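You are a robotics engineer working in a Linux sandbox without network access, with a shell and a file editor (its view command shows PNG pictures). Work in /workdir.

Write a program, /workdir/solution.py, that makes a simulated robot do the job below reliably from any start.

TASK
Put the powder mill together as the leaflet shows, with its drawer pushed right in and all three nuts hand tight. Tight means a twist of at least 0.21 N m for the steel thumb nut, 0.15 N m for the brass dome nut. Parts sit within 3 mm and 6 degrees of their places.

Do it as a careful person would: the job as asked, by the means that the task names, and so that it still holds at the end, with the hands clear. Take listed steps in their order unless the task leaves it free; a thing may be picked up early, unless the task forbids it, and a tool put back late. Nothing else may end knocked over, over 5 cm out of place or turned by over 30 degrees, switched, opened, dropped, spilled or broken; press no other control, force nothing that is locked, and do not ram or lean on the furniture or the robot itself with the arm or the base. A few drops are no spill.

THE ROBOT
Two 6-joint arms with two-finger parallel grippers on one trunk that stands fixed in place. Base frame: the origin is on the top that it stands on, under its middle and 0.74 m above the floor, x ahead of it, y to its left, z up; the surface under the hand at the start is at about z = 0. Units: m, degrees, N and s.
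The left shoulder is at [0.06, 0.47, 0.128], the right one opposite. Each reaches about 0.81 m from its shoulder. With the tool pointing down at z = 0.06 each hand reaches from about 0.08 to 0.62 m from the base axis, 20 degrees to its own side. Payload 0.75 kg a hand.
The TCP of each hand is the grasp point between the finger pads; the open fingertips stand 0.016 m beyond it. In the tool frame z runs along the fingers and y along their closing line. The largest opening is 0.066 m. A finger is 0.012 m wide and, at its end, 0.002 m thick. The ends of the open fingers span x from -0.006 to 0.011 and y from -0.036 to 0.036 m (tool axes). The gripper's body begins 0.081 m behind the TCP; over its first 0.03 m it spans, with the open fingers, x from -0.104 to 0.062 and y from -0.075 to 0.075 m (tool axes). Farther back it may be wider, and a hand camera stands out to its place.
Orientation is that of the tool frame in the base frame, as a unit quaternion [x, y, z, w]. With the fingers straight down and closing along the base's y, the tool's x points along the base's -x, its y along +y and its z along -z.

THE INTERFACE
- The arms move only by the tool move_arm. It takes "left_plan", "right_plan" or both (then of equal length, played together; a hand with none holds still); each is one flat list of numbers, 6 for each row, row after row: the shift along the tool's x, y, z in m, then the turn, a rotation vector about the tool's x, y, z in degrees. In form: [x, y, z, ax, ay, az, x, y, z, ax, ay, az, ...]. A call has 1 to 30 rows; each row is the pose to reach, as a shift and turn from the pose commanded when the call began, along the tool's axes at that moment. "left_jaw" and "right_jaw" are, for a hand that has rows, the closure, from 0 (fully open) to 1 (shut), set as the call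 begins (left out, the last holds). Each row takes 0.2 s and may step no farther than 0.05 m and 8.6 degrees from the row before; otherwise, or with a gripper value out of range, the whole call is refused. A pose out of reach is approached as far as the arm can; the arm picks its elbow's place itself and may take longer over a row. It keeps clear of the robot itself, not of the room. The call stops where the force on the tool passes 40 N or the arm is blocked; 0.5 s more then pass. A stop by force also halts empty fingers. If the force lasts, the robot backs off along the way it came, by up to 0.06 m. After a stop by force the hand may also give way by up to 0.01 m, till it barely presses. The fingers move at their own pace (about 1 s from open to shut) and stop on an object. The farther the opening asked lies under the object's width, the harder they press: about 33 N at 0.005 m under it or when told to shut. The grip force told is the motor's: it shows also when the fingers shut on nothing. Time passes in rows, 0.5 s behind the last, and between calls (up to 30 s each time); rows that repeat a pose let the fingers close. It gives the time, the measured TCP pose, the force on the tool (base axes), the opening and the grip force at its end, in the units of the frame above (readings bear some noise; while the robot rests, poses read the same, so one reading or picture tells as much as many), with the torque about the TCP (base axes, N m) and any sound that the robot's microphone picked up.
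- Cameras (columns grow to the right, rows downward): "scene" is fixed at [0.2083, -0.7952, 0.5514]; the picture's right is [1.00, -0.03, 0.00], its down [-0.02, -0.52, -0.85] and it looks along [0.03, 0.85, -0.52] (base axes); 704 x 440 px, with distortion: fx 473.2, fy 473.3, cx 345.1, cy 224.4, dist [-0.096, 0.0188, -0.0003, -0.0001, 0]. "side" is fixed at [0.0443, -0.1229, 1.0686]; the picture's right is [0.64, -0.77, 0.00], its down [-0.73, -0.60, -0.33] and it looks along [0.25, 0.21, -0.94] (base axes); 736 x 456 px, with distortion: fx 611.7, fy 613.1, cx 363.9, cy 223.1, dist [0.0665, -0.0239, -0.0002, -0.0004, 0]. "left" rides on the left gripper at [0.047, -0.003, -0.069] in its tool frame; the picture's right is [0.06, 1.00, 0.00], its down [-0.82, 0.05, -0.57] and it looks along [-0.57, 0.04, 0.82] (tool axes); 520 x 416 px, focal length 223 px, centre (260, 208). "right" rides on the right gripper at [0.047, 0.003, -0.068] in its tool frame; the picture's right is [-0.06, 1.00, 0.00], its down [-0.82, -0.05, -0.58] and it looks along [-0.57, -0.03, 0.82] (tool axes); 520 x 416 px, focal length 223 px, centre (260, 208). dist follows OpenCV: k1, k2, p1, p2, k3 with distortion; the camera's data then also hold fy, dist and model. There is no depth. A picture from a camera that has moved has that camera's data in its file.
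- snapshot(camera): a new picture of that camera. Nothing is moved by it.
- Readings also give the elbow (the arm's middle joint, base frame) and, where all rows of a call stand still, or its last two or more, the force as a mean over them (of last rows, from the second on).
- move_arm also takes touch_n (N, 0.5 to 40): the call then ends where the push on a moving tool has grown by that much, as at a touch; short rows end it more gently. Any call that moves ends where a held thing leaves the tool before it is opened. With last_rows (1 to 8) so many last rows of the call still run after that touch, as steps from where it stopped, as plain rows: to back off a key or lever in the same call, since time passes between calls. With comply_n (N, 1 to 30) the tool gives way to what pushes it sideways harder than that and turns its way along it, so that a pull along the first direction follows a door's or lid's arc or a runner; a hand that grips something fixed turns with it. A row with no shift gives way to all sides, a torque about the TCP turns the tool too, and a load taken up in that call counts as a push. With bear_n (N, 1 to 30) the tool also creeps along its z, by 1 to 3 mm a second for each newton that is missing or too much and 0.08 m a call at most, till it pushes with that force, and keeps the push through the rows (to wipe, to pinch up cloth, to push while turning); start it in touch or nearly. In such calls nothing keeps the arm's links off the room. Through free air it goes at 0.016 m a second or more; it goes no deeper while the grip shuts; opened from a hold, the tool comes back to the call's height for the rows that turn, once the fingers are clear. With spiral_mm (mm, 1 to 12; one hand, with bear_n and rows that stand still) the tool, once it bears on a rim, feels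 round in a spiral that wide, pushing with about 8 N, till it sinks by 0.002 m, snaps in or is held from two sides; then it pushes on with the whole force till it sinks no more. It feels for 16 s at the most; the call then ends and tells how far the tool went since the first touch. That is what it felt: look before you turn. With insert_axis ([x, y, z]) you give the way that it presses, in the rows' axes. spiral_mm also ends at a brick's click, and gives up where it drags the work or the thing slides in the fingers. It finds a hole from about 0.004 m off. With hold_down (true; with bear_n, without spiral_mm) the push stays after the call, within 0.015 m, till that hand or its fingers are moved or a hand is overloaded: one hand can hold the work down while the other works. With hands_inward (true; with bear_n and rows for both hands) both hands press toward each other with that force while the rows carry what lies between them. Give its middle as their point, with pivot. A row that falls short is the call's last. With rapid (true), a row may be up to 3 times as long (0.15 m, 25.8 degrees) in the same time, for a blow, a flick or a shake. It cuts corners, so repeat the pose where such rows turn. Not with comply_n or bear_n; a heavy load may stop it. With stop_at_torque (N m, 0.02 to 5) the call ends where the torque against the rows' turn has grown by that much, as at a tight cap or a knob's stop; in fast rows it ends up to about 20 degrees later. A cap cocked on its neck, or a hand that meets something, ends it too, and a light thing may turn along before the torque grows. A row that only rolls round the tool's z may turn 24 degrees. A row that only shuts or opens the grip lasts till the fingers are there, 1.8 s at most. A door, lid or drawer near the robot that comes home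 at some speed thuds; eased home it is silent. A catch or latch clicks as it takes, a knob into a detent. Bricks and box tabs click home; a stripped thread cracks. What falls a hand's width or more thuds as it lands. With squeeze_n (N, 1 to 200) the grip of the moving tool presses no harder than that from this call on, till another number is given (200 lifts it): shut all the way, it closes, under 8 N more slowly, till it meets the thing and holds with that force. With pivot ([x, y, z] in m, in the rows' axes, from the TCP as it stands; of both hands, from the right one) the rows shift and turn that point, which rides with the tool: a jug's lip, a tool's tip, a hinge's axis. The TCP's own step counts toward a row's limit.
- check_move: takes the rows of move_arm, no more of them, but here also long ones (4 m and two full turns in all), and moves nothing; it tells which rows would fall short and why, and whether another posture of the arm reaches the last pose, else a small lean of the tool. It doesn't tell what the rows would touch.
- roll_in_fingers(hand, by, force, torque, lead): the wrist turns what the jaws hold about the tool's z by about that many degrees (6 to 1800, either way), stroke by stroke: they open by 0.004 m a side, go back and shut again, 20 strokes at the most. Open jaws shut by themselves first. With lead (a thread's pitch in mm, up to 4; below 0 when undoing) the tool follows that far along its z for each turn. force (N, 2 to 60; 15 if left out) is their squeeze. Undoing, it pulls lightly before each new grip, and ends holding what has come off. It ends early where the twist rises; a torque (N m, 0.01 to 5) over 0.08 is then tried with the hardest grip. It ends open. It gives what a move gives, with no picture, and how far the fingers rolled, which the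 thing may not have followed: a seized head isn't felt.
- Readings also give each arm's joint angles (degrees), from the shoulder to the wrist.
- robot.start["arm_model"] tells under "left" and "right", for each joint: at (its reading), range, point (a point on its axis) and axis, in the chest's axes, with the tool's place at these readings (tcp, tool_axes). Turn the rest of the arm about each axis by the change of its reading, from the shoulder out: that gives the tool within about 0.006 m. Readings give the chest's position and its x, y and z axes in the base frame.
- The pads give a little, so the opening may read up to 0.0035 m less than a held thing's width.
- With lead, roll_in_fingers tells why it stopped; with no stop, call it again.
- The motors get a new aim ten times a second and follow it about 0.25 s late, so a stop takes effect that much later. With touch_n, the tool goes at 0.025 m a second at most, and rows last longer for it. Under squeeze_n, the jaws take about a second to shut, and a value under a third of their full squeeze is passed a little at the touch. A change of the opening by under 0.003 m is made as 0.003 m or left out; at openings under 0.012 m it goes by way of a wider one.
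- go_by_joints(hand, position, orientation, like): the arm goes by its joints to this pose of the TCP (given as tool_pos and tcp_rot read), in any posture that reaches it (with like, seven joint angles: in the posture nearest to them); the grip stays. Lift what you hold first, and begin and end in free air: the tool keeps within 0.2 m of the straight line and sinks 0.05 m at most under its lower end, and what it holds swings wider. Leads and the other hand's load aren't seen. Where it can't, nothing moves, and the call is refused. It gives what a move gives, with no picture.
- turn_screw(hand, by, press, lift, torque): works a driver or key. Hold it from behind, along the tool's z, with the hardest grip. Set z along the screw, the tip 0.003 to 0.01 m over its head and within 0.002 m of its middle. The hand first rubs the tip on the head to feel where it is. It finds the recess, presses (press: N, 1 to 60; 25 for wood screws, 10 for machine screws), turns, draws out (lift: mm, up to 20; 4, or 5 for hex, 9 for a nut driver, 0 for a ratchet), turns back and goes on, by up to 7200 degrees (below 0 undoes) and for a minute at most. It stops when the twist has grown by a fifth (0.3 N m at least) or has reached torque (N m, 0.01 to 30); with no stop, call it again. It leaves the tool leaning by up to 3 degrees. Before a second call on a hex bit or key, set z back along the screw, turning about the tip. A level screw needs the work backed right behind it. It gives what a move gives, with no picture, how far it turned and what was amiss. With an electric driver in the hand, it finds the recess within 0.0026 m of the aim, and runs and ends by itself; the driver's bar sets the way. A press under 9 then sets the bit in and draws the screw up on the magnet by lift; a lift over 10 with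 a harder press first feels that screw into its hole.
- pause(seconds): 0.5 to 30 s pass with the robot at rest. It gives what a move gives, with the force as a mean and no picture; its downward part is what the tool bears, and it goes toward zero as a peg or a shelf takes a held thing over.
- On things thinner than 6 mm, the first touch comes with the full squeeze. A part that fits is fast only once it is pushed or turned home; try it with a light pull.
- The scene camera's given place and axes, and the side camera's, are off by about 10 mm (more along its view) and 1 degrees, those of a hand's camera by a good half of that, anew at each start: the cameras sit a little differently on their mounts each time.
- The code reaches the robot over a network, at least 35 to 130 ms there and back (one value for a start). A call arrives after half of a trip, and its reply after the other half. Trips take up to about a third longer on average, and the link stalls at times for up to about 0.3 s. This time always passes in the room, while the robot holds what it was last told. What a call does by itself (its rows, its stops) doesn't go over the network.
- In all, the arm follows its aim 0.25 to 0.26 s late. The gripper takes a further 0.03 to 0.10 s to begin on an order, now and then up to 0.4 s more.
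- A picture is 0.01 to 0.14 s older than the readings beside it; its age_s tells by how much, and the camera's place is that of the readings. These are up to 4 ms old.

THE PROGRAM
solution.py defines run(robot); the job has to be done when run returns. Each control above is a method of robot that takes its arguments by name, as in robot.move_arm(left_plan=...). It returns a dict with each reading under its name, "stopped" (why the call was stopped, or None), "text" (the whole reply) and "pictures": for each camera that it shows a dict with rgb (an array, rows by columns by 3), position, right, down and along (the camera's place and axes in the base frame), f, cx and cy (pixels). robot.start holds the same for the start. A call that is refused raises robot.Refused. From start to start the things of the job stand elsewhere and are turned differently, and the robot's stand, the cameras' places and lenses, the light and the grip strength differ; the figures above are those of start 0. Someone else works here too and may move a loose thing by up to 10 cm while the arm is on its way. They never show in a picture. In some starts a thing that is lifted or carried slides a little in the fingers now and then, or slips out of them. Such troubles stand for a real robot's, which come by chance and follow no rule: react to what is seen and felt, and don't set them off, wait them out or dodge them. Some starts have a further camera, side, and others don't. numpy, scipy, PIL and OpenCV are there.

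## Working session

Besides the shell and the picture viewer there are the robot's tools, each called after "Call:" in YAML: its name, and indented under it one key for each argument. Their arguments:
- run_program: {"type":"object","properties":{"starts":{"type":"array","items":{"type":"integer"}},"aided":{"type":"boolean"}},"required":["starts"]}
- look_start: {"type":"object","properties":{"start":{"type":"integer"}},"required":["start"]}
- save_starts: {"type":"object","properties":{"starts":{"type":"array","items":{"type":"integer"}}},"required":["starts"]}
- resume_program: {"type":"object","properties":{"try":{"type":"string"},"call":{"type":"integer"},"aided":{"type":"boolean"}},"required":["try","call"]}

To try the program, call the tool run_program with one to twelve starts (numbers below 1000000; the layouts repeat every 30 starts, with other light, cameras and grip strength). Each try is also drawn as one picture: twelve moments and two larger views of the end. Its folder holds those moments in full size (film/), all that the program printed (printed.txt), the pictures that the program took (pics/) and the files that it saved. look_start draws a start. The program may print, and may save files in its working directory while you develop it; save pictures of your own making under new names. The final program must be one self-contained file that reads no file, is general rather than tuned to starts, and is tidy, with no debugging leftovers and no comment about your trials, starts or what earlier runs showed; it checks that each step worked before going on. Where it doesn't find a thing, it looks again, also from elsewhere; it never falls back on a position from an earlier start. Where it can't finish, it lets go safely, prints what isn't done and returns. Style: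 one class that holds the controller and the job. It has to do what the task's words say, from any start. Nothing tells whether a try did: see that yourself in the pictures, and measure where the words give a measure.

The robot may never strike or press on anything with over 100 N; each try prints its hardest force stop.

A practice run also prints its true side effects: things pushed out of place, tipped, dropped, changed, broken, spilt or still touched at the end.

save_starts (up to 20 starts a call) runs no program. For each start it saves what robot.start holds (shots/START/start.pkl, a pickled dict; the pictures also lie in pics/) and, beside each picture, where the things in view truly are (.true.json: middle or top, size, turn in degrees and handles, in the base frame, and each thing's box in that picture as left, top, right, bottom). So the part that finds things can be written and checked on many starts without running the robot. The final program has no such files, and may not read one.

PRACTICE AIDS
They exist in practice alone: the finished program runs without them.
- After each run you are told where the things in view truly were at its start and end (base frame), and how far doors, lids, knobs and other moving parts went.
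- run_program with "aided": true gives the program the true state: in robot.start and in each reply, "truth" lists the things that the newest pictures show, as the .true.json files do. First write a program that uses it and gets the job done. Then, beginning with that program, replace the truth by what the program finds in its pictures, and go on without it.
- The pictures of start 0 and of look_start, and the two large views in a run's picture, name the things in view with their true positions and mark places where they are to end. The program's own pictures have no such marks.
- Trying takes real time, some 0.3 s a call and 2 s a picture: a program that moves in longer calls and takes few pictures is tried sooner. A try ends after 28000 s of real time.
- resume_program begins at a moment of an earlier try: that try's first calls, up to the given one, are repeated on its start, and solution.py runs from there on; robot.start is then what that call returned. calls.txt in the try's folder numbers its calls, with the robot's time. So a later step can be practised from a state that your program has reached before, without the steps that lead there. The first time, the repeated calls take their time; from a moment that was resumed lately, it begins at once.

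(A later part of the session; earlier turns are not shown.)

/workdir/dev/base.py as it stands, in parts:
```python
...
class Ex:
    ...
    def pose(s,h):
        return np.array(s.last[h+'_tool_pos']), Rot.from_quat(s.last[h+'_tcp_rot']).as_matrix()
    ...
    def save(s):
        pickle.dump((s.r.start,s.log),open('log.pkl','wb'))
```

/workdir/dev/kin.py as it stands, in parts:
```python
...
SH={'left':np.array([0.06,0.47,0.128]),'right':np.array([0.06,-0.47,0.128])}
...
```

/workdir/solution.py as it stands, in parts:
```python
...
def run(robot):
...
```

View /workdir/tmp/a.png

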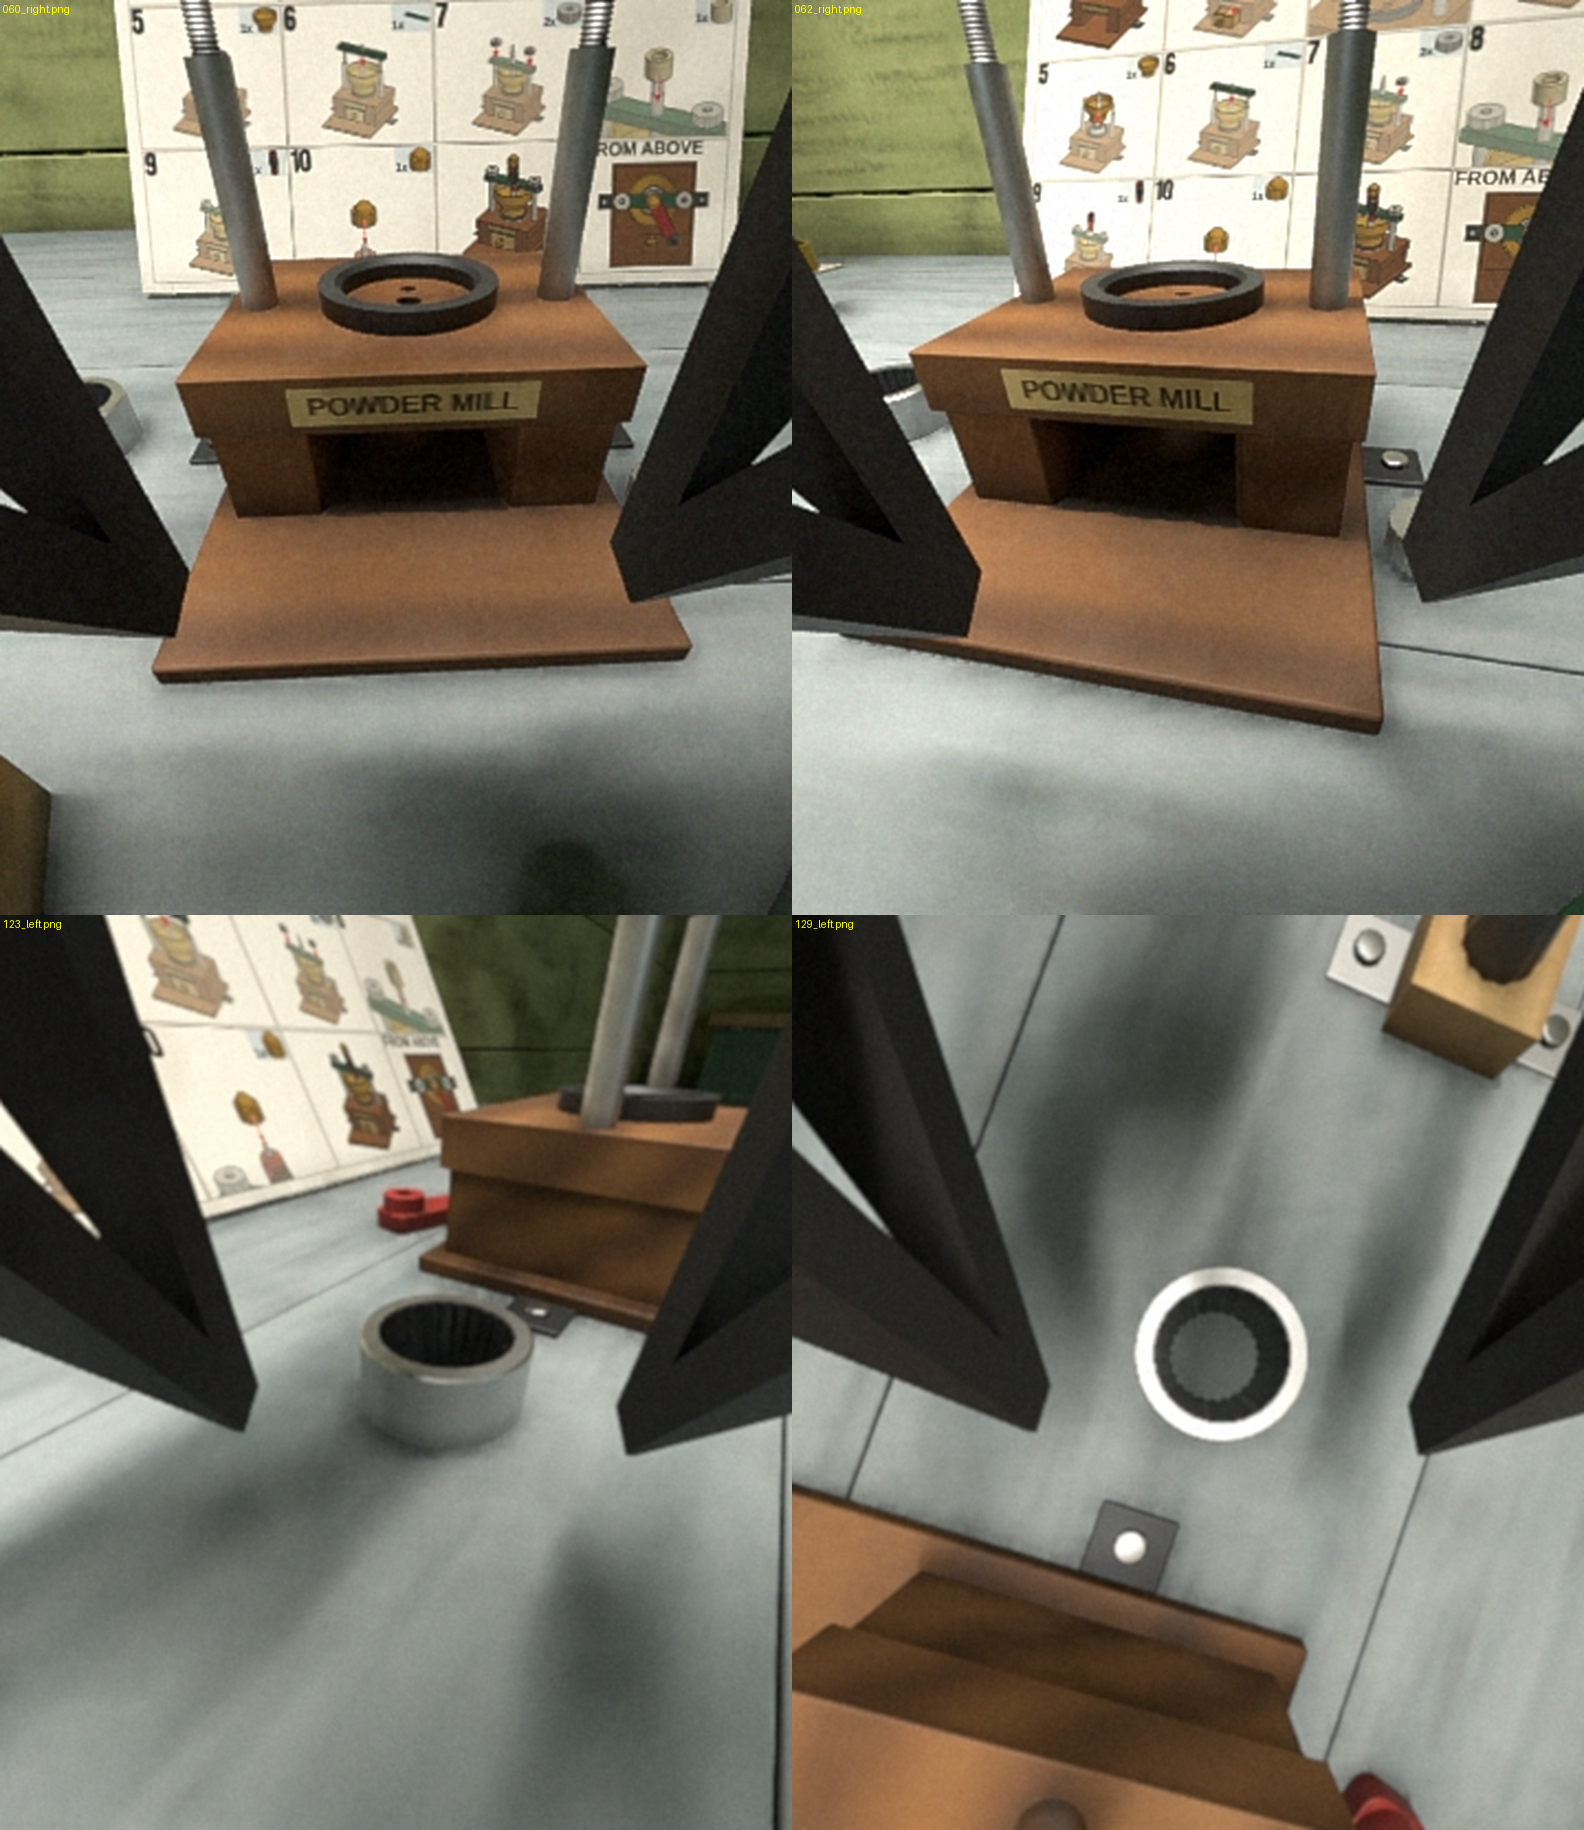

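```bash
cd /workdir/dev; cat > vis.py <<'EOF'
"""dev version of the model based vision (mm inside shapes -> m)"""
import numpy as np, cv2, json, pickle
from scipy.spatial.transform import Rotation as Rot
from scipy.optimize import least_squares
from PIL import Image

def T(R=None,p=(0,0,0)):
    M=np.eye(4); M[:3,3]=p
    if R is not None: M[:3,:3]=R
    return M
def twist(v): return T(Rot.from_rotvec(v[3:6]).as_matrix(),v[:3])
def untwist(M): return np.r_[M[:3,3],Rot.from_matrix(M[:3,:3]).as_rotvec()]
def flat(x,y,yaw=0,z=0): return twist(np.array([x,y,z,0,0,yaw]))
def inv(M): return T(M[:3,:3].T,-M[:3,:3].T@M[:3,3])
def app(M,P): return P@M[:3,:3].T+M[:3,3]

def box(x0,x1,y0,y1,z0,z1): return ('box',np.array([[x0,y0,z0],[x1,y1,z1]])/1000.)
def lathe(rows,at=(0,0),axis='z'):
    M=T(np.eye(3) if axis=='z' else np.array([[0,0,1.],[1,0,0],[0,1,0]]))
    M[:3,3]=M[:3,:3]@np.r_[at,0]/1000.
    return ('lathe',np.array(rows,float)/1000.,M)   # rows: z, outer, inner
def circle(r,x,y,z): return ('circle',np.array([r,x,y,z])/1000.)
def poly(pts): return ('poly',np.array(pts)/1000.)

def seg(a,b,n):
    t=(np.arange(n)+.5)/n
    return a+np.outer(t,b-a),np.tile((b-a)/(np.linalg.norm(b-a)+1e-9),(n,1))
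def ring(r,c,n):
    a=(np.arange(n)+.5)*2*np.pi/n
    return np.c_[r*np.cos(a),r*np.sin(a),0*a]+c,np.c_[-np.sin(a),np.cos(a),0*a]
def outline(shape,eye,ref=None,step=0.003):
    """points and tangents of all edges; ref gives the counts"""
    P,D,I=[],[],[]
    def add(pd,M=None):
        p,d=pd
        if M is not None: p,d=app(M,p),d@M[:3,:3].T
        P.append(p);D.append(d);I.append(np.full(len(p),len(I)))
    for s,s0 in zip(shape,ref or shape):
        cnt=lambda L,m=2:max(m,int(L/step))
        if s[0]=='box':
            B=s[1]
            for ax in range(3):
                u,v=(ax+1)%3,(ax+2)%3
                for i in(0,1):
                    for j in(0,1):
                        a=B[0].copy();a[u]=B[i,u];a[v]=B[j,v];b=a.copy();b[ax]=B[1,ax]
                        add(seg(a,b,cnt(s0[1][1,ax]-s0[1][0,ax])))
        elif s[0]=='circle': add(ring(s[1][0],s[1][1:],cnt(6.28*s0[1][0],12)))
        elif s[0]=='poly':
            for k in range(len(s[1])-1): add(seg(s[1][k],s[1][k+1],cnt(np.linalg.norm(s0[1][k]-s0[1][k+1]))))
        else:
            rows,M=s[1],s[2]; r0=s0[1]; e=app(inv(M),eye); rho=np.hypot(e[0],e[1]); ph=np.arctan2(e[1],e[0])
            for k,(z,ro,ri) in enumerate(rows):
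                for c,r in((1,ro),(2,ri)):
                    if r0[k,c]<=0: continue
                    if 0<k<len(rows)-1:
                        a,b=r0[k,[0,c]]-r0[k-1,[0,c]],r0[k+1,[0,c]]-r0[k,[0,c]]
                        if np.linalg.norm(a)<1e-6: continue
                        if np.linalg.norm(b)<1e-6: b=r0[min(k+2,len(rows)-1),[0,c]]-r0[k,[0,c]]
                        if a@b>0.9*np.linalg.norm(a)*np.linalg.norm(b): continue
                    add(ring(r,[0,0,z],cnt(6.28*r0[k,c],12)),M)
                if k and r0[k,0]-r0[k-1,0]>0.001:
                    z0,ra=rows[k-1,:2]
                    c=(ra+(ro-ra)/(z-z0)*(e[2]-z0))/(rho+1e-9)
                    for sg in(1,-1):
                        a=ph+sg*np.arccos(np.clip(c,-1,1)); u=np.array([np.cos(a),np.sin(a),0])
                        p,d=seg(u*ra+[0,0,z0],u*ro+[0,0,z],cnt(r0[k,0]-r0[k-1,0],1))
                        add((p,d*(abs(c)<1)),M)
    return np.vstack(P),np.vstack(D),np.concatenate(I)

def blocked(shape,P,eye,eps=0.0002):
    out=np.zeros(len(P),bool)
    for s in shape:
        if s[0]=='box': a,b,lo,hi=P,eye,s[1][0]+eps,s[1][1]-eps
        elif s[0]=='lathe':
            Mi=inv(s[2]); a,b=app(Mi,P),app(Mi,eye); r=s[1][:,1].max()
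            lo,hi=np.array([-r,-r,s[1][0,0]+eps]),np.array([r,r,s[1][-1,0]-eps])
        else: continue
        d=b-a+1e-12; t0,t1=(lo-a)/d,(hi-a)/d
        ta,tb=np.maximum(np.minimum(t0,t1).max(1),0),np.minimum(np.maximum(t0,t1).min(1),1)
        hit=ta<tb
        if s[0]=='lathe' and hit.any():
            i=np.flatnonzero(hit); t=ta[i,None]+(tb-ta)[i,None]*np.linspace(0,1,40)
            Q=a[i,None]+t[...,None]*d[i,None]; r=np.hypot(Q[...,0],Q[...,1]); z=s[1][:,0]+np.arange(len(s[1]))*1e-7
            ri=np.interp(Q[...,2],z,s[1][:,2])
            hit[i]=((r<np.interp(Q[...,2],z,s[1][:,1])-eps)&((r>ri+eps)|(ri<=0))).any(1)
        out|=hit
    return out

class Pic:
    def __init__(s,d,name=''):
        s.name=name; s.rgb=d['rgb']; s.f=d['f']; s.fy=d.get('fy',d['f']); s.c=np.array([d['cx'],d['cy']])-0.5
        s.dist=d.get('dist'); R=np.c_[d['right'],d['down'],d['along']]
        s.nom=T(Rot.from_matrix(R).as_matrix(),d['position']); s.pose=s.nom.copy()
        s.img=cv2.GaussianBlur(s.rgb.astype(np.float32),(0,0),0.6)
        s.mask=np.zeros(s.rgb.shape[:2],bool)
    def proj(s,Q):
        xy=Q[...,:2]/np.maximum(Q[...,2:],1e-3)
        if s.dist is not None:
            r2=(xy**2).sum(-1,keepdims=True); xy=xy*(1+s.dist[0]*r2+s.dist[1]*r2*r2)
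        return xy*[s.f,s.fy]+s.c
def loadpic(path):
    d=json.load(open(path+'.json')); d['rgb']=np.array(Image.open(path+'.png').convert('RGB')); return Pic(d,path.split('/')[-1])

def visible(pic,cam,scene,k,ref=None,step=0.003):
    """scene: list of (shape,pose); samples of thing k that the camera sees"""
    shape,M=scene[k]; C=inv(cam)@M
    P,D,I=outline(shape,inv(C)[:3,3],ref,step)
    Q=app(C,P); uv=pic.proj(Q); t=pic.proj(Q+1e-4*D@C[:3,:3].T)-uv; L=np.linalg.norm(t,axis=1)
    h,w=pic.mask.shape
    good=(Q[:,2]>0.02)&(L>0.25e-4*pic.f/np.maximum(Q[:,2],.02))&(uv[:,0]>4)&(uv[:,0]<w-5)&(uv[:,1]>4)&(uv[:,1]<h-5)
    i=np.flatnonzero(good); i=i[~pic.mask[uv[i,1].round().astype(int),uv[i,0].round().astype(int)]]
    W=app(M,P)
    for sh,N in scene:
        Ni=inv(N); i=i[~blocked(sh,app(Ni,W[i]),app(Ni,cam[:3,3]))]
    t=t[i]/L[i,None]
    return i,uv[i],np.c_[-t[:,1],t[:,0]],I[i]

def profiles(pic,uv,n,reach,ds=0.5):
    s=np.arange(-reach-ds*2,reach+ds*2.5,ds); t=np.c_[n[:,1],-n[:,0]]
    acc=0
    for o in(-1.2,0,1.2):
        X=(uv+o*t)[:,None]+s[None,:,None]*n[:,None]
        acc=acc+cv2.remap(pic.img,X[...,0].astype(np.float32),X[...,1].astype(np.float32),cv2.INTER_LINEAR,borderMode=cv2.BORDER_REPLICATE)/3
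    g=np.linalg.norm(acc[:,2:]-acc[:,:-2],axis=2)/(2*ds)
    return s[1:-1],g,acc[:,1:-1].mean(2)
def match(pic,uv,n,reach,floor=4.):
    if len(uv)==0: return np.zeros(0),np.zeros(0)
    s,g,b=profiles(pic,uv,n,reach)
    peak=(g[:,1:-1]>=g[:,:-2])&(g[:,1:-1]>g[:,2:])&(g[:,1:-1]>floor)
    sc=peak*np.sqrt(np.minimum(g[:,1:-1],40))*np.exp(-0.5*(s[1:-1]/(0.6*reach))**2)
    j=sc.argmax(1)+1; r=np.arange(len(j)); a,b,c=g[r,j-1],g[r,j],g[r,j+1]
    off=s[j]+0.5*0.5*(a-c)/np.minimum(a-2*b+c,-1e-6)
    return off,np.where(sc.max(1)>0,np.minimum(b/20,1),0)

def draw(pic,cam,scene,scale=2,ks=None,step=0.002):
    im=cv2.resize(pic.rgb,None,fx=scale,fy=scale,interpolation=cv2.INTER_CUBIC)
    for k in (range(len(scene)) if ks is None else ks):
        i,uv,n,_=visible(pic,cam,scene,k,step=step)
        for u in uv: cv2.circle(im,tuple(((u+.5)*scale*16-8).round().astype(int)),8,(0,255,255),-1,cv2.LINE_AA,4)
    return im
def tile(ims,cols,out):
    h=max(i.shape[0] for i in ims);w=max(i.shape[1] for i in ims)
    M=np.zeros((h*((len(ims)+cols-1)//cols),w*cols,3),np.uint8)
    for k,i in enumerate(ims): M[(k//cols)*h:(k//cols)*h+i.shape[0],(k%cols)*w:(k%cols)*w+i.shape[1]]=i
    Image.fromarray(M).save(out)
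EOF
cat > geo.py <<'EOF'
from vis import *
G=dict(px0=-100,px1=60,py=68,pz=8, wx0=-50,wx1=50,wy=58,oy=30,tz0=45,tz1=68,tx0=-52,tx1=52,ty=63,so=30,si=24,sz=75,hr=4.5,h2r=3,h2x=13,
  post=52,pr=6,pz1=140,sr=4,sz1=162, tabx=0,tabw=10,taby=88,
  nr=14,nh=14,ni=4, cr=12,ch=18,ci=6.5, bl=67,bw=11,bh=12,bc=6.5,be=4.5,bp=52, rr=23,rh=22,ri=18,rb=14,
  dx0=-45,dx1=45,dw=28,dh=33,dt=4,df=3,kz=17,kr=8,k0=-62,k1=-54,kn=3,
  dr=12.5,dh1=12,ddr=9,dh2=22,
  hR=43,hH=54,hb=38,hn=27,hnz=14,hi=41,hni=22,hniz=16,
  c0=-36,c1=36,cw=11,ct=8,chr=11,chh=14,ckr=10,ckz=44,chex=5.8,
  bs=17,bz=24,s0=24,sb=12,s1=48,sbt=8,ss=6,s2=118,sh=5.5,s3=136,st=3.5,s4=149)
def shapes(g):
    g=type('g',(),g); S={}
    S['mill']=[box(g.px0,g.px1,-g.py,g.py,0,g.pz),box(g.wx0,g.wx1,g.oy,g.wy,g.pz,g.tz0),box(g.wx0,g.wx1,-g.wy,-g.oy,g.pz,g.tz0),box(g.tx0,g.tx1,-g.ty,g.ty,g.tz0,g.tz1),
      lathe([(g.tz1,g.so,g.si),(g.sz,g.so,g.si)]),circle(g.hr,0,0,g.tz1),circle(g.h2r,g.h2x,0,g.tz1),circle(g.h2r,-g.h2x,0,g.tz1)]+\
      [lathe([(g.tz1,g.pr,0),(g.pz1,g.pr,0),(g.pz1,g.sr,0),(g.sz1,g.sr,0)],(0,s*g.post)) for s in(1,-1)]+\
      [poly([(g.tabx-g.tabw,s*g.py,2),(g.tabx-g.tabw,s*g.taby,2),(g.tabx+g.tabw,s*g.taby,2),(g.tabx+g.tabw,s*g.py,2)]) for s in (1,-1)]
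    S['nut']=[lathe([(0,g.nr,g.ni),(g.nh,g.nr,g.ni)])]
    S['collar']=[lathe([(0,g.cr,g.ci),(g.ch,g.cr,g.ci)])]
    S['bar']=[box(-g.bl,g.bl,-g.bw,g.bw,0,g.bh),circle(g.bc,0,0,g.bh),circle(g.be,g.bp,0,g.bh),circle(g.be,-g.bp,0,g.bh)]
    S['ring']=[lathe([(0,g.rr,g.rb),(g.rh,g.rr,g.ri)])]
    S['drawer']=[box(g.dx0,g.dx1,-g.dw,g.dw,0,g.dh),poly([(g.dx0+g.dt,-g.dw+g.dt,g.dh),(g.dx1-g.dt,-g.dw+g.dt,g.dh),(g.dx1-g.dt,g.dw-g.dt,g.dh),(g.dx0+g.dt,g.dw-g.dt,g.dh),(g.dx0+g.dt,-g.dw+g.dt,g.dh)]),
       lathe([(g.k0,g.kr,0),(g.k1,g.kr,0),(g.k1,g.kn,0),(g.dx0,g.kn,0)],(0,g.kz),'x')]
    a=np.radians([0,25,50,70]); 
    S['dome']=[lathe([(0,g.dr,0),(g.dh1,g.dr,0)]+[(g.dh1+(g.dh2-g.dh1)*np.sin(x),g.ddr*np.cos(x),0) for x in a]+[(g.dh2,0,0)])]
    S['hopper']=[lathe([(0,g.hn,g.hni),(g.hnz,g.hn,g.hni),(g.hb,g.hR,g.hi),(g.hH,g.hR,g.hi)])]
    S['crank']=[box(g.c0,g.c1,-g.cw,g.cw,0,g.ct),lathe([(0,g.chr,g.chex),(g.chh,g.chr,g.chex)],(g.c0,0)),lathe([(g.ct,g.ckr,0),(g.ckz,g.ckr,0)],(g.c1,0))]
    S['spindle']=[box(-g.bs,g.bs,-g.bs,g.bs,0,g.bz),lathe([(g.s0,g.sb,0),(g.s1,g.sbt,0),(g.s1,g.ss,0),(g.s2,g.ss,0),(g.s2,g.sh,0),(g.s3,g.sh,0),(g.s3,g.st,0),(g.s4,g.st,0)])]
    return S
EOF
cat > chk0.py <<'EOF'
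from geo import *
import glob
from kin import *
S=shapes(G)
r=np.radians
scene=[(S['mill'],flat(.324,-.1015,r(4))),(S['nut'],flat(.287,-.193)),(S['nut'],flat(.323,-.239)),(S['collar'],flat(.15,-.13)),(S['bar'],flat(.207,-.223,r(-48))),(S['ring'],flat(.322,.042))]
p=loadpic('../runs/005_start2/pics/036_right')
d=np.array([-1.3,-17.4,-18.2,2.7,3.7,-2.3])/np.r_[[1000]*3,[57.3]*3]
cam=T(Rot.from_rotvec(d[3:]).as_matrix()@p.nom[:3,:3],p.nom[:3,3]+d[:3])
ims=[draw(p,cam,scene)]
# finger darkness over starts
for h in ('left','right'):
    A=np.mean([loadpic(f'../shots/{s}/pics/000_{h}').rgb for s in range(30)],0).astype(np.uint8); ims.append(cv2.resize(A,None,fx=1,fy=1))
tile([ims[0],np.vstack(ims[1:])],2,'../tmp/a.png')
EOF
python3 chk0.py
```

```text
(no output)
```

View /workdir/tmp/a.png

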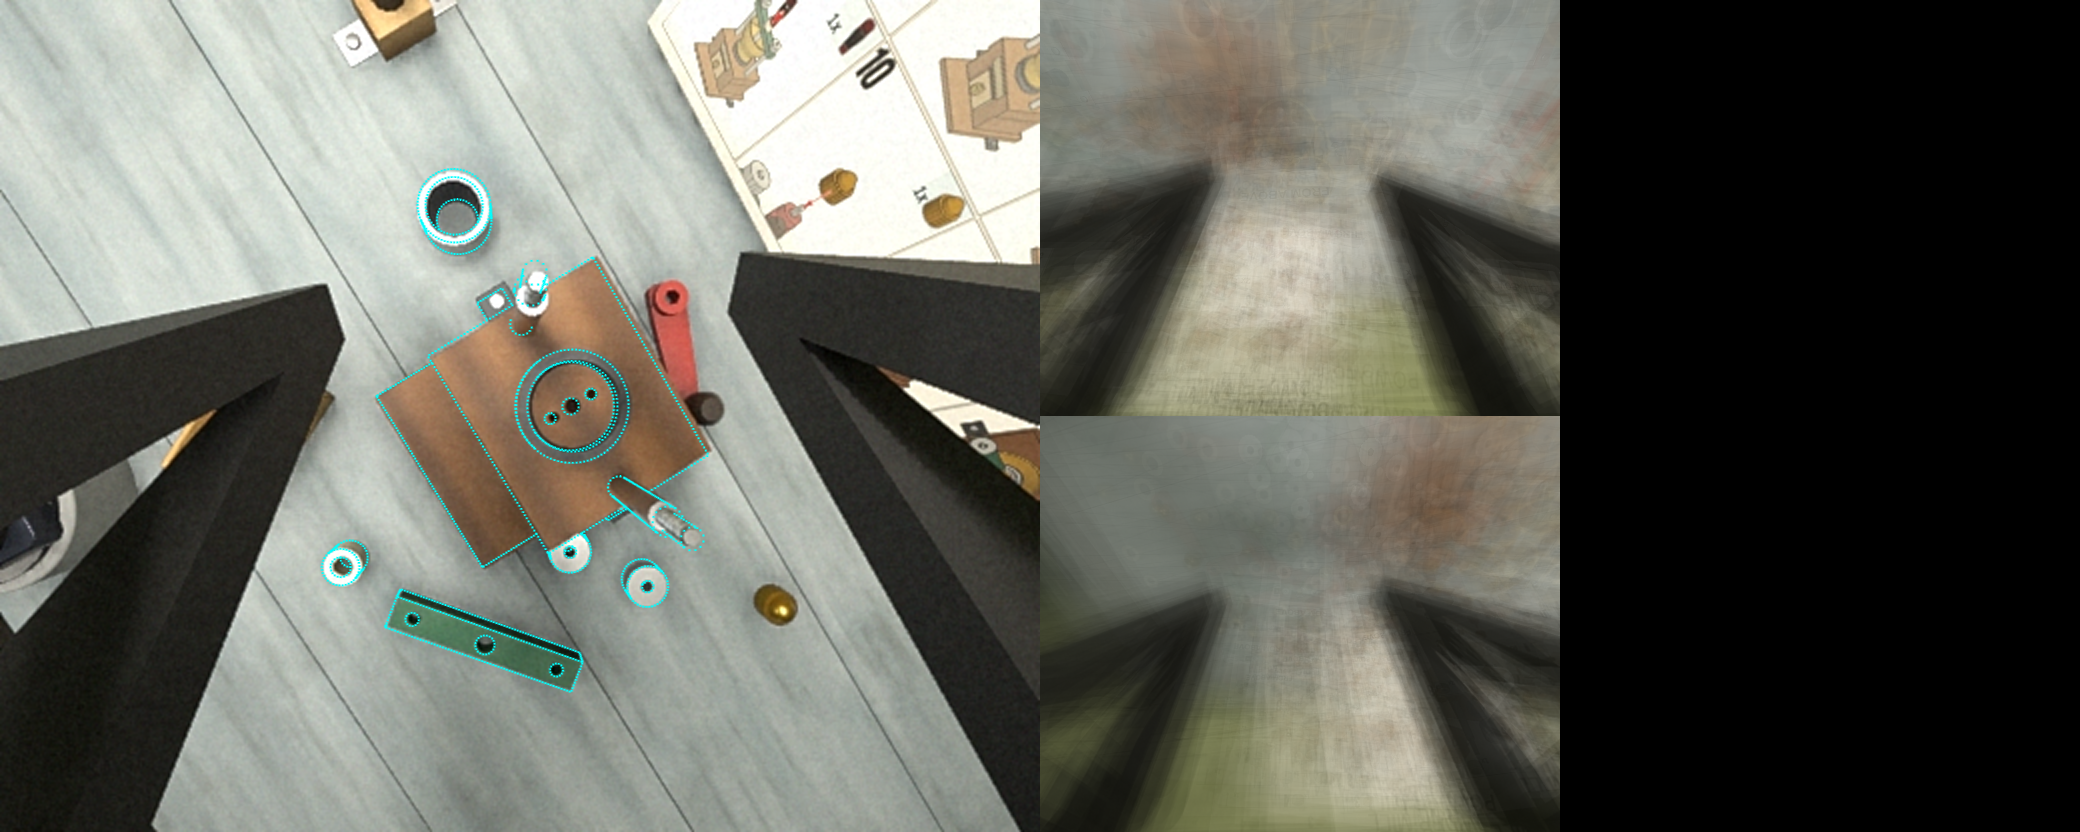

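```bash
cd /workdir/dev; cat > fitgeo.py <<'EOF'
from geo import *
from kin import *
import pickle, sys
r=np.radians
def load(run):
    st,log=pickle.load(open(f'../runs/{run}/log.pkl','rb')); out=[]; last=st
    for tag,rep,cmd in log:
        if 'left_tool_pos' in rep: last=rep
        if tag.startswith('snap') and tag.split(':')[1] in SH:
            h=tag.split(':')[1]; p=Pic(rep['pictures'][h],f'{run[:3]}-{len(out)}-{tag[5:]}'); p.hand=h; p.rep=last; p.truth=rep.get('truth'); p.cmd=cmd[h]; out.append(p)
    return out
def fingermask(pics):
    m=np.max([p.rgb.max(2) for p in pics],0); lo=np.percentile([p.rgb.max(2) for p in pics],75,axis=0)
    k=cv2.morphologyEx((lo<62).astype(np.uint8),cv2.MORPH_OPEN,np.ones((5,5)))
    n,lab,st,_=cv2.connectedComponentsWithStats(k); M=np.zeros_like(k)
    for side in(slice(0,260),slice(260,520)):
        kk=np.zeros_like(k); kk[:,side]=np.isin(lab,np.flatnonzero(st[:,4]>3000)[1:])[:,side]
        cv2.fillConvexPoly(M,cv2.convexHull(cv2.findNonZero(kk)),1)
    return cv2.dilate(M,np.ones((9,9)))>0
def grad(pic):
    if not hasattr(pic,'J'):
        im=cv2.GaussianBlur(pic.img,(0,0),1.0); gx=cv2.Sobel(im,-1,1,0)/8; gy=cv2.Sobel(im,-1,0,1)/8
        J=np.dstack([(gx*gx-gy*gy).sum(2),(2*gx*gy).sum(2)]); m=(gx*gx+gy*gy).sum(2)
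        pic.J=J/(m+40)[...,None]; pic.J[pic.mask]=0
    return pic.J
def search(pic,cam,scene,span=5,st=0.4,rolls=(-3,-1.5,0,1.5,3),zs=(-.008,0,.008)):
    J=grad(pic); Q=[];N=[]
    mask=pic.mask; pic.mask=mask&False
    for k,(sh,M) in enumerate(scene):
        i,uv,n,_=visible(pic,cam,scene,k,step=0.005); P=outline(sh,app(inv(M),cam[:3,3]),None,0.005)[0][i]
        Q.append(app(inv(cam)@M,P));N.append(n)
    pic.mask=mask
    Q=np.vstack(Q);N=np.vstack(N); w=np.c_[N[:,0]**2-N[:,1]**2,2*N[:,0]*N[:,1]]
    g=np.arange(-span,span+.01,st); best=(-1e9,None)
    for dz in zs:
      for c in rolls:
        V=r(np.array([(a,b,c) for a in g for b in g])); Rs=Rot.from_rotvec(V).as_matrix()
        uv=pic.proj(np.einsum('kji,nj->kni',Rs,Q-[0,0,dz])).astype(np.float32)
        sc=(cv2.remap(J,uv[...,0],uv[...,1],cv2.INTER_LINEAR)*w).sum((1,2))
        if sc.max()>best[0]: best=(sc.max(),np.r_[0,0,dz,V[sc.argmax()]])
    return cam@twist(best[1]),best[0]/len(Q)
def refine(pic,cam,scene,reaches=(5,4,3,2,2)):
    cam0=cam
    for reach in reaches:
        W,U,N,C=[],[],[],[]
        for k,(sh,M) in enumerate(scene):
            i,uv,n,_=visible(pic,cam,scene,k); P=outline(sh,app(inv(M),cam[:3,3]))[0][i]
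            off,w=match(pic,uv,n,reach); W.append(app(M,P));U.append(uv+off[:,None]*n);N.append(n);C.append(w)
        W,U,N,C=np.vstack(W),np.vstack(U),np.vstack(N),np.concatenate(C)
        f=lambda v:np.r_[((pic.proj(app(inv(cam@twist(v)),W))-U)*N).sum(1)*np.sqrt(C),untwist(inv(cam0)@cam@twist(v))/np.r_[[.005]*3,[.03]*3]]
        o=least_squares(f,np.zeros(6),loss='cauchy',f_scale=reach/4,x_scale=0.01); cam=cam@twist(o.x)
    e=np.abs(o.fun[:-6])[C>0]
    return cam,np.median(e),len(e)
PL=dict(mill=('mill',.324,-.1015,4),n1=('nut',.287,-.193,0),n2=('nut',.323,-.239,0),collar=('collar',.15,-.13,0),bar=('bar',.207,-.223,-48),ring=('ring',.322,.042,0),
  drawer=('drawer',.134+.0085*np.cos(r(29)),-.027+.0085*np.sin(r(29)),29),dome=('dome',.4,-.298,0),hopper=('hopper',.44,.283,0),crank=('crank',.415,-.107,-105),spindle=('spindle',.346,.176,4))
def mkscene(S,PL,pic):
    moved=pic.name.startswith('006') and int(pic.name.split('-')[1])>=2
    return [(S[v[0]],flat(v[1],v[2],r(v[3]))) if not(k=='n2' and moved) else (S['nut'],flat(.282,-.307)) for k,v in PL.items()]
if __name__=='__main__':
    pics=[p for p in load('005_start2')+load('006_start2') if 'leaf' not in p.name]
    for h in SH:
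        m=fingermask([p for p in pics if p.hand==h])
        for p in pics:
            if p.hand==h: p.mask=m
    S=shapes(G)
    for p in pics:
        sc=mkscene(S,PL,p); cam=p.nom
        cam,s=search(p,cam,sc,span=7,st=.5,rolls=(-5,-3,-1,1,3,5),zs=(-.012,0,.012)); cam,e,n=refine(p,cam,sc,(8,6,5,4,3,2))
        cam2,s2=search(p,cam,sc,span=1,rolls=(0,),zs=(0,))
        p.pose=cam; d=untwist(inv(p.nom)@cam); del p.J
        print(p.name,round(s,2),round(s2,2),round(e,2),n,np.round(d[:3]*1000,1),np.round(np.degrees(d[3:]),1),flush=True)
    pickle.dump(pics,open('../tmp/pics.pkl','wb'))
EOF
time python3 fitgeo.py
```

```text
005-4-right:mill 0.43 0.47 0.62 1834 [ 2.6 -1.5 11.5] [-1.9  1.4  4.6]
005-5-right:mill 0.45 0.47 0.64 1964 [ 5.1 -0.9 10.4] [-1.8  0.3  4.8]
005-6-right:mill 0.27 0.36 0.69 1433 [ 2.3 11.6 13.2] [-2.8 -3.2  2.2]
005-7-right:mill 0.36 0.46 0.52 1376 [-0.2  5.2 16.1] [-1.9 -3.9  1.4]
005-8-right:mill 0.33 0.52 0.74 1361 [ 3.9 12.2 15.1] [ 0.  -4.2  3.1]
005-9-right:mill 0.33 0.42 0.52 1548 [ 7.5  7.3 15.1] [-4.1 -2.4 -0.2]
005-10-right:mill 0.36 0.43 0.64 1844 [11.1  4.8 10.5] [-4.1 -0.9  2.2]
005-11-right:mill 0.41 0.45 0.53 1318 [-4.5  8.9 14.8] [3.6 0.4 3.1]
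005-12-right:mill 0.37 0.5 0.6 1484 [-5.2  8.9 13.9] [ 2.4 -2.6  2.1]
005-13-right:mill 0.31 0.42 0.57 1243 [-0.3 10.  16.2] [-0.4 -4.6  1.4]
005-14-right:mill 0.3 0.52 0.51 1317 [ 1.2 15.8 17.3] [ 0.7 -4.1  2.3]
005-15-right:mill 0.4 0.5 0.56 2087 [10.7  6.8 17.9] [-0.3 -1.3  5.7]
005-16-left:mill 0.41 0.46 0.68 1588 [-6.7 -1.1  2.7] [-0.3  1.4 -0.7]
005-17-left:mill 0.45 0.52 0.52 1523 [ 6.1 12.6  2.5] [ 1.8  1.4 -0.6]
005-18-left:mill 0.44 0.47 0.51 1467 [11.6  0.7  3.2] [ 1.   0.4 -0.4]
005-19-left:mill 0.37 0.48 0.62 1389 [ 7.3 -2.2  4.3] [ 0.8  0.6 -1. ]
006-0-right:brass dome nut 0.18 0.33 0.27 110 [-2.9  3.6 17.2] [-1.1  1.3  6.3]
006-1-right:brass dome nut 0.19 0.26 0.4 165 [ 7.4 -1.1 17.6] [-2.7 -2.7  5.1]
006-2-right:steel thumb nut 0.18 0.22 0.43 368 [-1.9  1.3  0.8] [1.  0.8 5.9]
006-3-right:steel thumb nut 0.15 0.18 0.53 453 [-2.7 -0.1 15.2] [-3.3  1.   1.8]
006-4-right:green bridge bar 0.32 0.46 0.59 1217 [ 5.7  2.8 15.5] [-1.2 -0.8  5. ]
006-5-right:green bridge bar 0.34 0.46 0.42 324 [ 0.8  6.3 13.4] [-1.3 -3.5  3.9]
006-6-right:green bridge bar 0.36 0.45 0.48 599 [ 0.6  2.1 16.2] [-4.5 -1.2  4.2]
006-7-right:cream spacer collar 0.28 0.49 0.52 635 [-0.3  5.4 11.3] [0.5 0.3 5.7]
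006-8-right:powder drawer 0.29 0.31 0.52 662 [ 2.1 -0.  13.4] [-1.9  0.   4.6]
006-9-right:powder drawer 0.34 0.43 0.58 360 [ 0.9  4.1 12.4] [-1.7 -1.6  4.8]
006-10-right:powder drawer 0.53 0.66 0.52 321 [10.   4.7 10.9] [-4.2 -5.1  3.2]
006-11-right:opening 0.2 0.33 0.58 740 [-6.5  8.3 14.5] [ 2.3 -2.5  3.4]
006-12-right:opening 0.21 0.28 0.56 615 [-0.4  3.4 15.3] [-0.1 -4.2  4.9]
006-13-left:brass hopper 0.57 0.6 0.85 392 [ 0.8 -3.3  2.7] [ 0.3  0.3 -2.9]
006-14-left:brass hopper 0.45 0.59 0.61 391 [-0.4 -7.2  4.1] [-1.3  1.9 -3.1]
006-15-left:brass hopper 0.51 0.54 0.46 302 [ -4.6 -12.8   3.4] [-3.1  2.7 -0.5]
006-16-left:burr spindle 0.34 0.43 0.67 1038 [ 1.5 -1.   8.3] [ 0.2  1.6 -2.2]
006-17-left:burr spindle 0.31 0.39 0.53 929 [ 7.1 -8.6 -0. ] [-1.   1.5 -1.2]
006-18-left:burr spindle 0.44 0.44 0.65 1686 [-0.7 -2.6  6.8] [-0.9  1.6 -1.3]
006-19-left:burr spindle 0.21 0.26 0.69 782 [1.2 2.  3.8] [ 1.1 -0.5 -2.6]
006-20-left:burr spindle 0.3 0.39 0.62 951 [-0.2 -5.5  5.4] [-0.8  1.3 -2. ]
006-21-left:burr spindle 0.41 0.45 0.76 682 [1.1 4.8 5.6] [ 2.3  1.5 -1.7]
006-22-left:ring burr 0.31 0.29 0.65 563 [ -0.2  -1.1 -12.6] [ 1.4  1.1 -2.6]
006-23-left:ring burr 0.51 0.56 0.4 417 [2.1 3.2 2.4] [ 2.6 -0.  -3. ]
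real	0m54.251s
user	0m56.192s
sys	0m3.282s
```

```bash
cd /workdir/dev; cat > fitgeo2.py <<'EOF'
from fitgeo import *
import scipy.sparse as sp, scipy.sparse.linalg as spl, os
pics=pickle.load(open('../tmp/pics.pkl','rb'))
G=dict(G)
if os.path.exists('../tmp/G.pkl') and len(sys.argv)>1:
    G0,PL=pickle.load(open('../tmp/G.pkl','rb')); G.update(G0); pics=pickle.load(open('../tmp/pics2.pkl','rb'))
PL={k:list(v) for k,v in PL.items()}
fixed=set('nr nh cr ch bl bw bh rr rh dh dw hR hH ckz s4 dr dh2 df'.split())
keys=[k for k in G if k not in fixed]; G00=dict(G); PL0={k:list(v) for k,v in PL.items()}
def uses(k):
    a=shapes(G); b=shapes({**G,k:G[k]+.01}); return [n for n in a if any(not np.allclose(x[1],y[1],atol=1e-7,rtol=0) or (len(x)>2 and not np.allclose(x[2],y[2],atol=1e-7,rtol=0)) for x,y in zip(a[n],b[n]))]
U={k:uses(k) for k in keys}
for it,reach in enumerate((5,4,4,3,3,2.5,2,2,2)):
    S=shapes(G); Sd={k:shapes({**G,k:G[k]+.01}) for k in keys}
    ng=len(keys); npl=3*len(PL); n=ng+npl+6*len(pics); H=np.zeros((n,n)); b=np.zeros(n); E=[]
    for ip,p in enumerate(pics):
        sc=mkscene(S,PL,p); ee=[]
        for k,(name,v) in enumerate(PL.items()):
            if name=='n2' and p.name.startswith('006'): continue
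            i,uv,nn,_=visible(p,p.pose,sc,k)
            if len(i)<3: continue
            off,w=match(p,uv,nn,reach); M=sc[k][1]; eye=app(inv(M),p.pose[:3,3]); ref=S[v[0]]
            P=outline(ref,eye)[0][i]
            f=lambda P,M=M,cam=p.pose:((p.proj(app(inv(cam)@M,P))-uv)*nn).sum(1)
            cols=[];J=[]
            for j,key in enumerate(keys):
                if v[0] in U[key]: cols.append(j); J.append(f(outline(Sd[key][v[0]],eye,ref)[0][i])/.01)
            for j,d in enumerate(np.diag([1e-5,1e-5,.01])):
                cols.append(ng+3*k+j); J.append(f(P,flat(v[1]+d[0],v[2]+d[1],r(v[3]+d[2])))/.01*(j<2 or v[0] in('mill','bar','drawer','crank','spindle')))
            for j,d in enumerate(np.eye(6)*1e-5):
                cols.append(ng+npl+6*ip+j); J.append(f(P,cam=p.pose@twist(d))/.01)
            J=np.array(J).T; W=w/(1+(off/(reach/4))**2)
            H[np.ix_(cols,cols)]+=J.T@(J*W[:,None]); b[cols]+=J.T@(W*off); ee+=list(np.abs(off[w>0]))
        p.e=np.median(ee); E+=ee
    d=np.r_[np.full(ng,.3),np.ones(npl)*.01,np.full(6*len(pics),.02)]
    for k,(name,v) in enumerate(PL.items()):
        if name in('n1','n2','collar','bar','ring','dome','hopper','spindle'):
            for j in(0,1): d[ng+3*k+j]=100; b[ng+3*k+j]+=100*(PL0[name][1+j]-v[1+j])*1000
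    x=np.linalg.solve(H+np.diag(d),b)
    for j,key in enumerate(keys): G[key]+=x[j]
    for k,v in enumerate(PL.values()): v[1]+=x[ng+3*k]/1000; v[2]+=x[ng+3*k+1]/1000; v[3]+=x[ng+3*k+2]
    for ip,p in enumerate(pics): p.pose=p.pose@twist(x[ng+npl+6*ip:][:6]/1000)
    print(it,np.median(E),flush=True)
print({k:round(float(v),1) for k,v in G.items()}); print({k:np.round(v[1:],4).tolist() for k,v in PL.items()}); print([round(float(p.e),2) for p in pics])
pickle.dump((G,PL),open('../tmp/G.pkl','wb')); pickle.dump(pics,open('../tmp/pics2.pkl','wb'))
S=shapes(G)
sel=[p for p in pics if p.name.split('-')[0]+'-'+p.name.split('-')[1] in('006-11','006-17','006-14','005-6','006-7','006-22')]
tile([draw(p,p.pose,mkscene(S,PL,p),2)[:740,140:900] for p in sel],3,'../tmp/a.png')
EOF
time python3 fitgeo2.py
```

```text
0 0.8317306116223335
1 0.6787553057074547
2 0.6082902029156685
3 0.5366039332002401
4 0.5032441797666252
5 0.46832422725856304
6 0.42733845859766006
7 0.40576494857668877
8 0.38954243436455727
{'px0': -104.9, 'px1': 59.3, 'py': 69.7, 'pz': 7.2, 'wx0': -51.7, 'wx1': 52.1, 'wy': 60.3, 'oy': 32.1, 'tz0': 43.5, 'tz1': 62.3, 'tx0': -54.0, 'tx1': 55.1, 'ty': 64.0, 'so': 31.0, 'si': 23.6, 'sz': 70.1, 'hr': 3.9, 'h2r': 2.5, 'h2x': 12.5, 'post': 52.2, 'pr': 6.0, 'pz1': 135.2, 'sr': 3.6, 'sz1': 157.8, 'tabx': -4.2, 'tabw': 8.0, 'taby': 92.1, 'nr': 14.0, 'nh': 14.0, 'ni': 3.7, 'cr': 12.0, 'ch': 18.0, 'ci': 6.1, 'bl': 67.0, 'bw': 11.0, 'bh': 12.0, 'bc': 6.4, 'be': 4.3, 'bp': 51.9, 'rr': 23.0, 'rh': 22.0, 'ri': 17.4, 'rb': 13.5, 'dx0': -43.8, 'dx1': 43.6, 'dw': 28.0, 'dh': 33.0, 'dt': 3.4, 'df': 3.0, 'kz': 18.3, 'kr': 8.1, 'k0': -61.6, 'k1': -54.2, 'kn': 1.3, 'dr': 12.5, 'dh1': 12.1, 'ddr': 10.1, 'dh2': 22.0, 'hR': 43.0, 'hH': 54.0, 'hb': 36.2, 'hn': 26.3, 'hnz': 14.2, 'hi': 39.8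, 'hni': 24.0, 'hniz': 16.0, 'c0': -37.7, 'c1': 37.7, 'cw': 10.9, 'ct': 8.0, 'chr': 12.1, 'chh': 11.9, 'ckr': 9.8, 'ckz': 44.0, 'chex': 5.3, 'bs': 19.7, 'bz': 20.4, 's0': 21.8, 'sb': 11.4, 's1': 43.6, 'sbt': 6.9, 'ss': 5.9, 's2': 118.0, 'sh': 5.0, 's3': 135.8, 'st': 2.7, 's4': 149.0}
{'mill': [0.3276, -0.1009, 4.3853], 'n1': [0.2869, -0.193, 0.0], 'n2': [0.3231, -0.2391, 0.0], 'collar': [0.15, -0.1298, 0.0], 'bar': [0.2071, -0.2232, -48.3353], 'ring': [0.3218, 0.0419, 0.0], 'drawer': [0.1416, -0.0225, 29.0274], 'dome': [0.3999, -0.2982, 0.0], 'hopper': [0.44, 0.2832, 0.0], 'crank': [0.4153, -0.1074, -105.5696], 'spindle': [0.3462, 0.1762, 4.4184]}
[0.54, 0.54, 0.29, 0.54, 0.27, 0.33, 0.59, 0.26, 0.31, 0.52, 0.23, 0.3, 0.36, 0.33, 0.35, 0.31, 0.19, 0.54, 0.74, 0.95, 0.39, 0.21, 0.38, 0.36, 0.74, 0.51, 0.3, 0.43, 0.48, 0.24, 0.46, 0.28, 0.41, 0.59, 0.44, 0.46, 0.36, 0.35, 0.5, 0.42]
real	0m33.871s
user	0m53.470s
sys	0m0.396s
```

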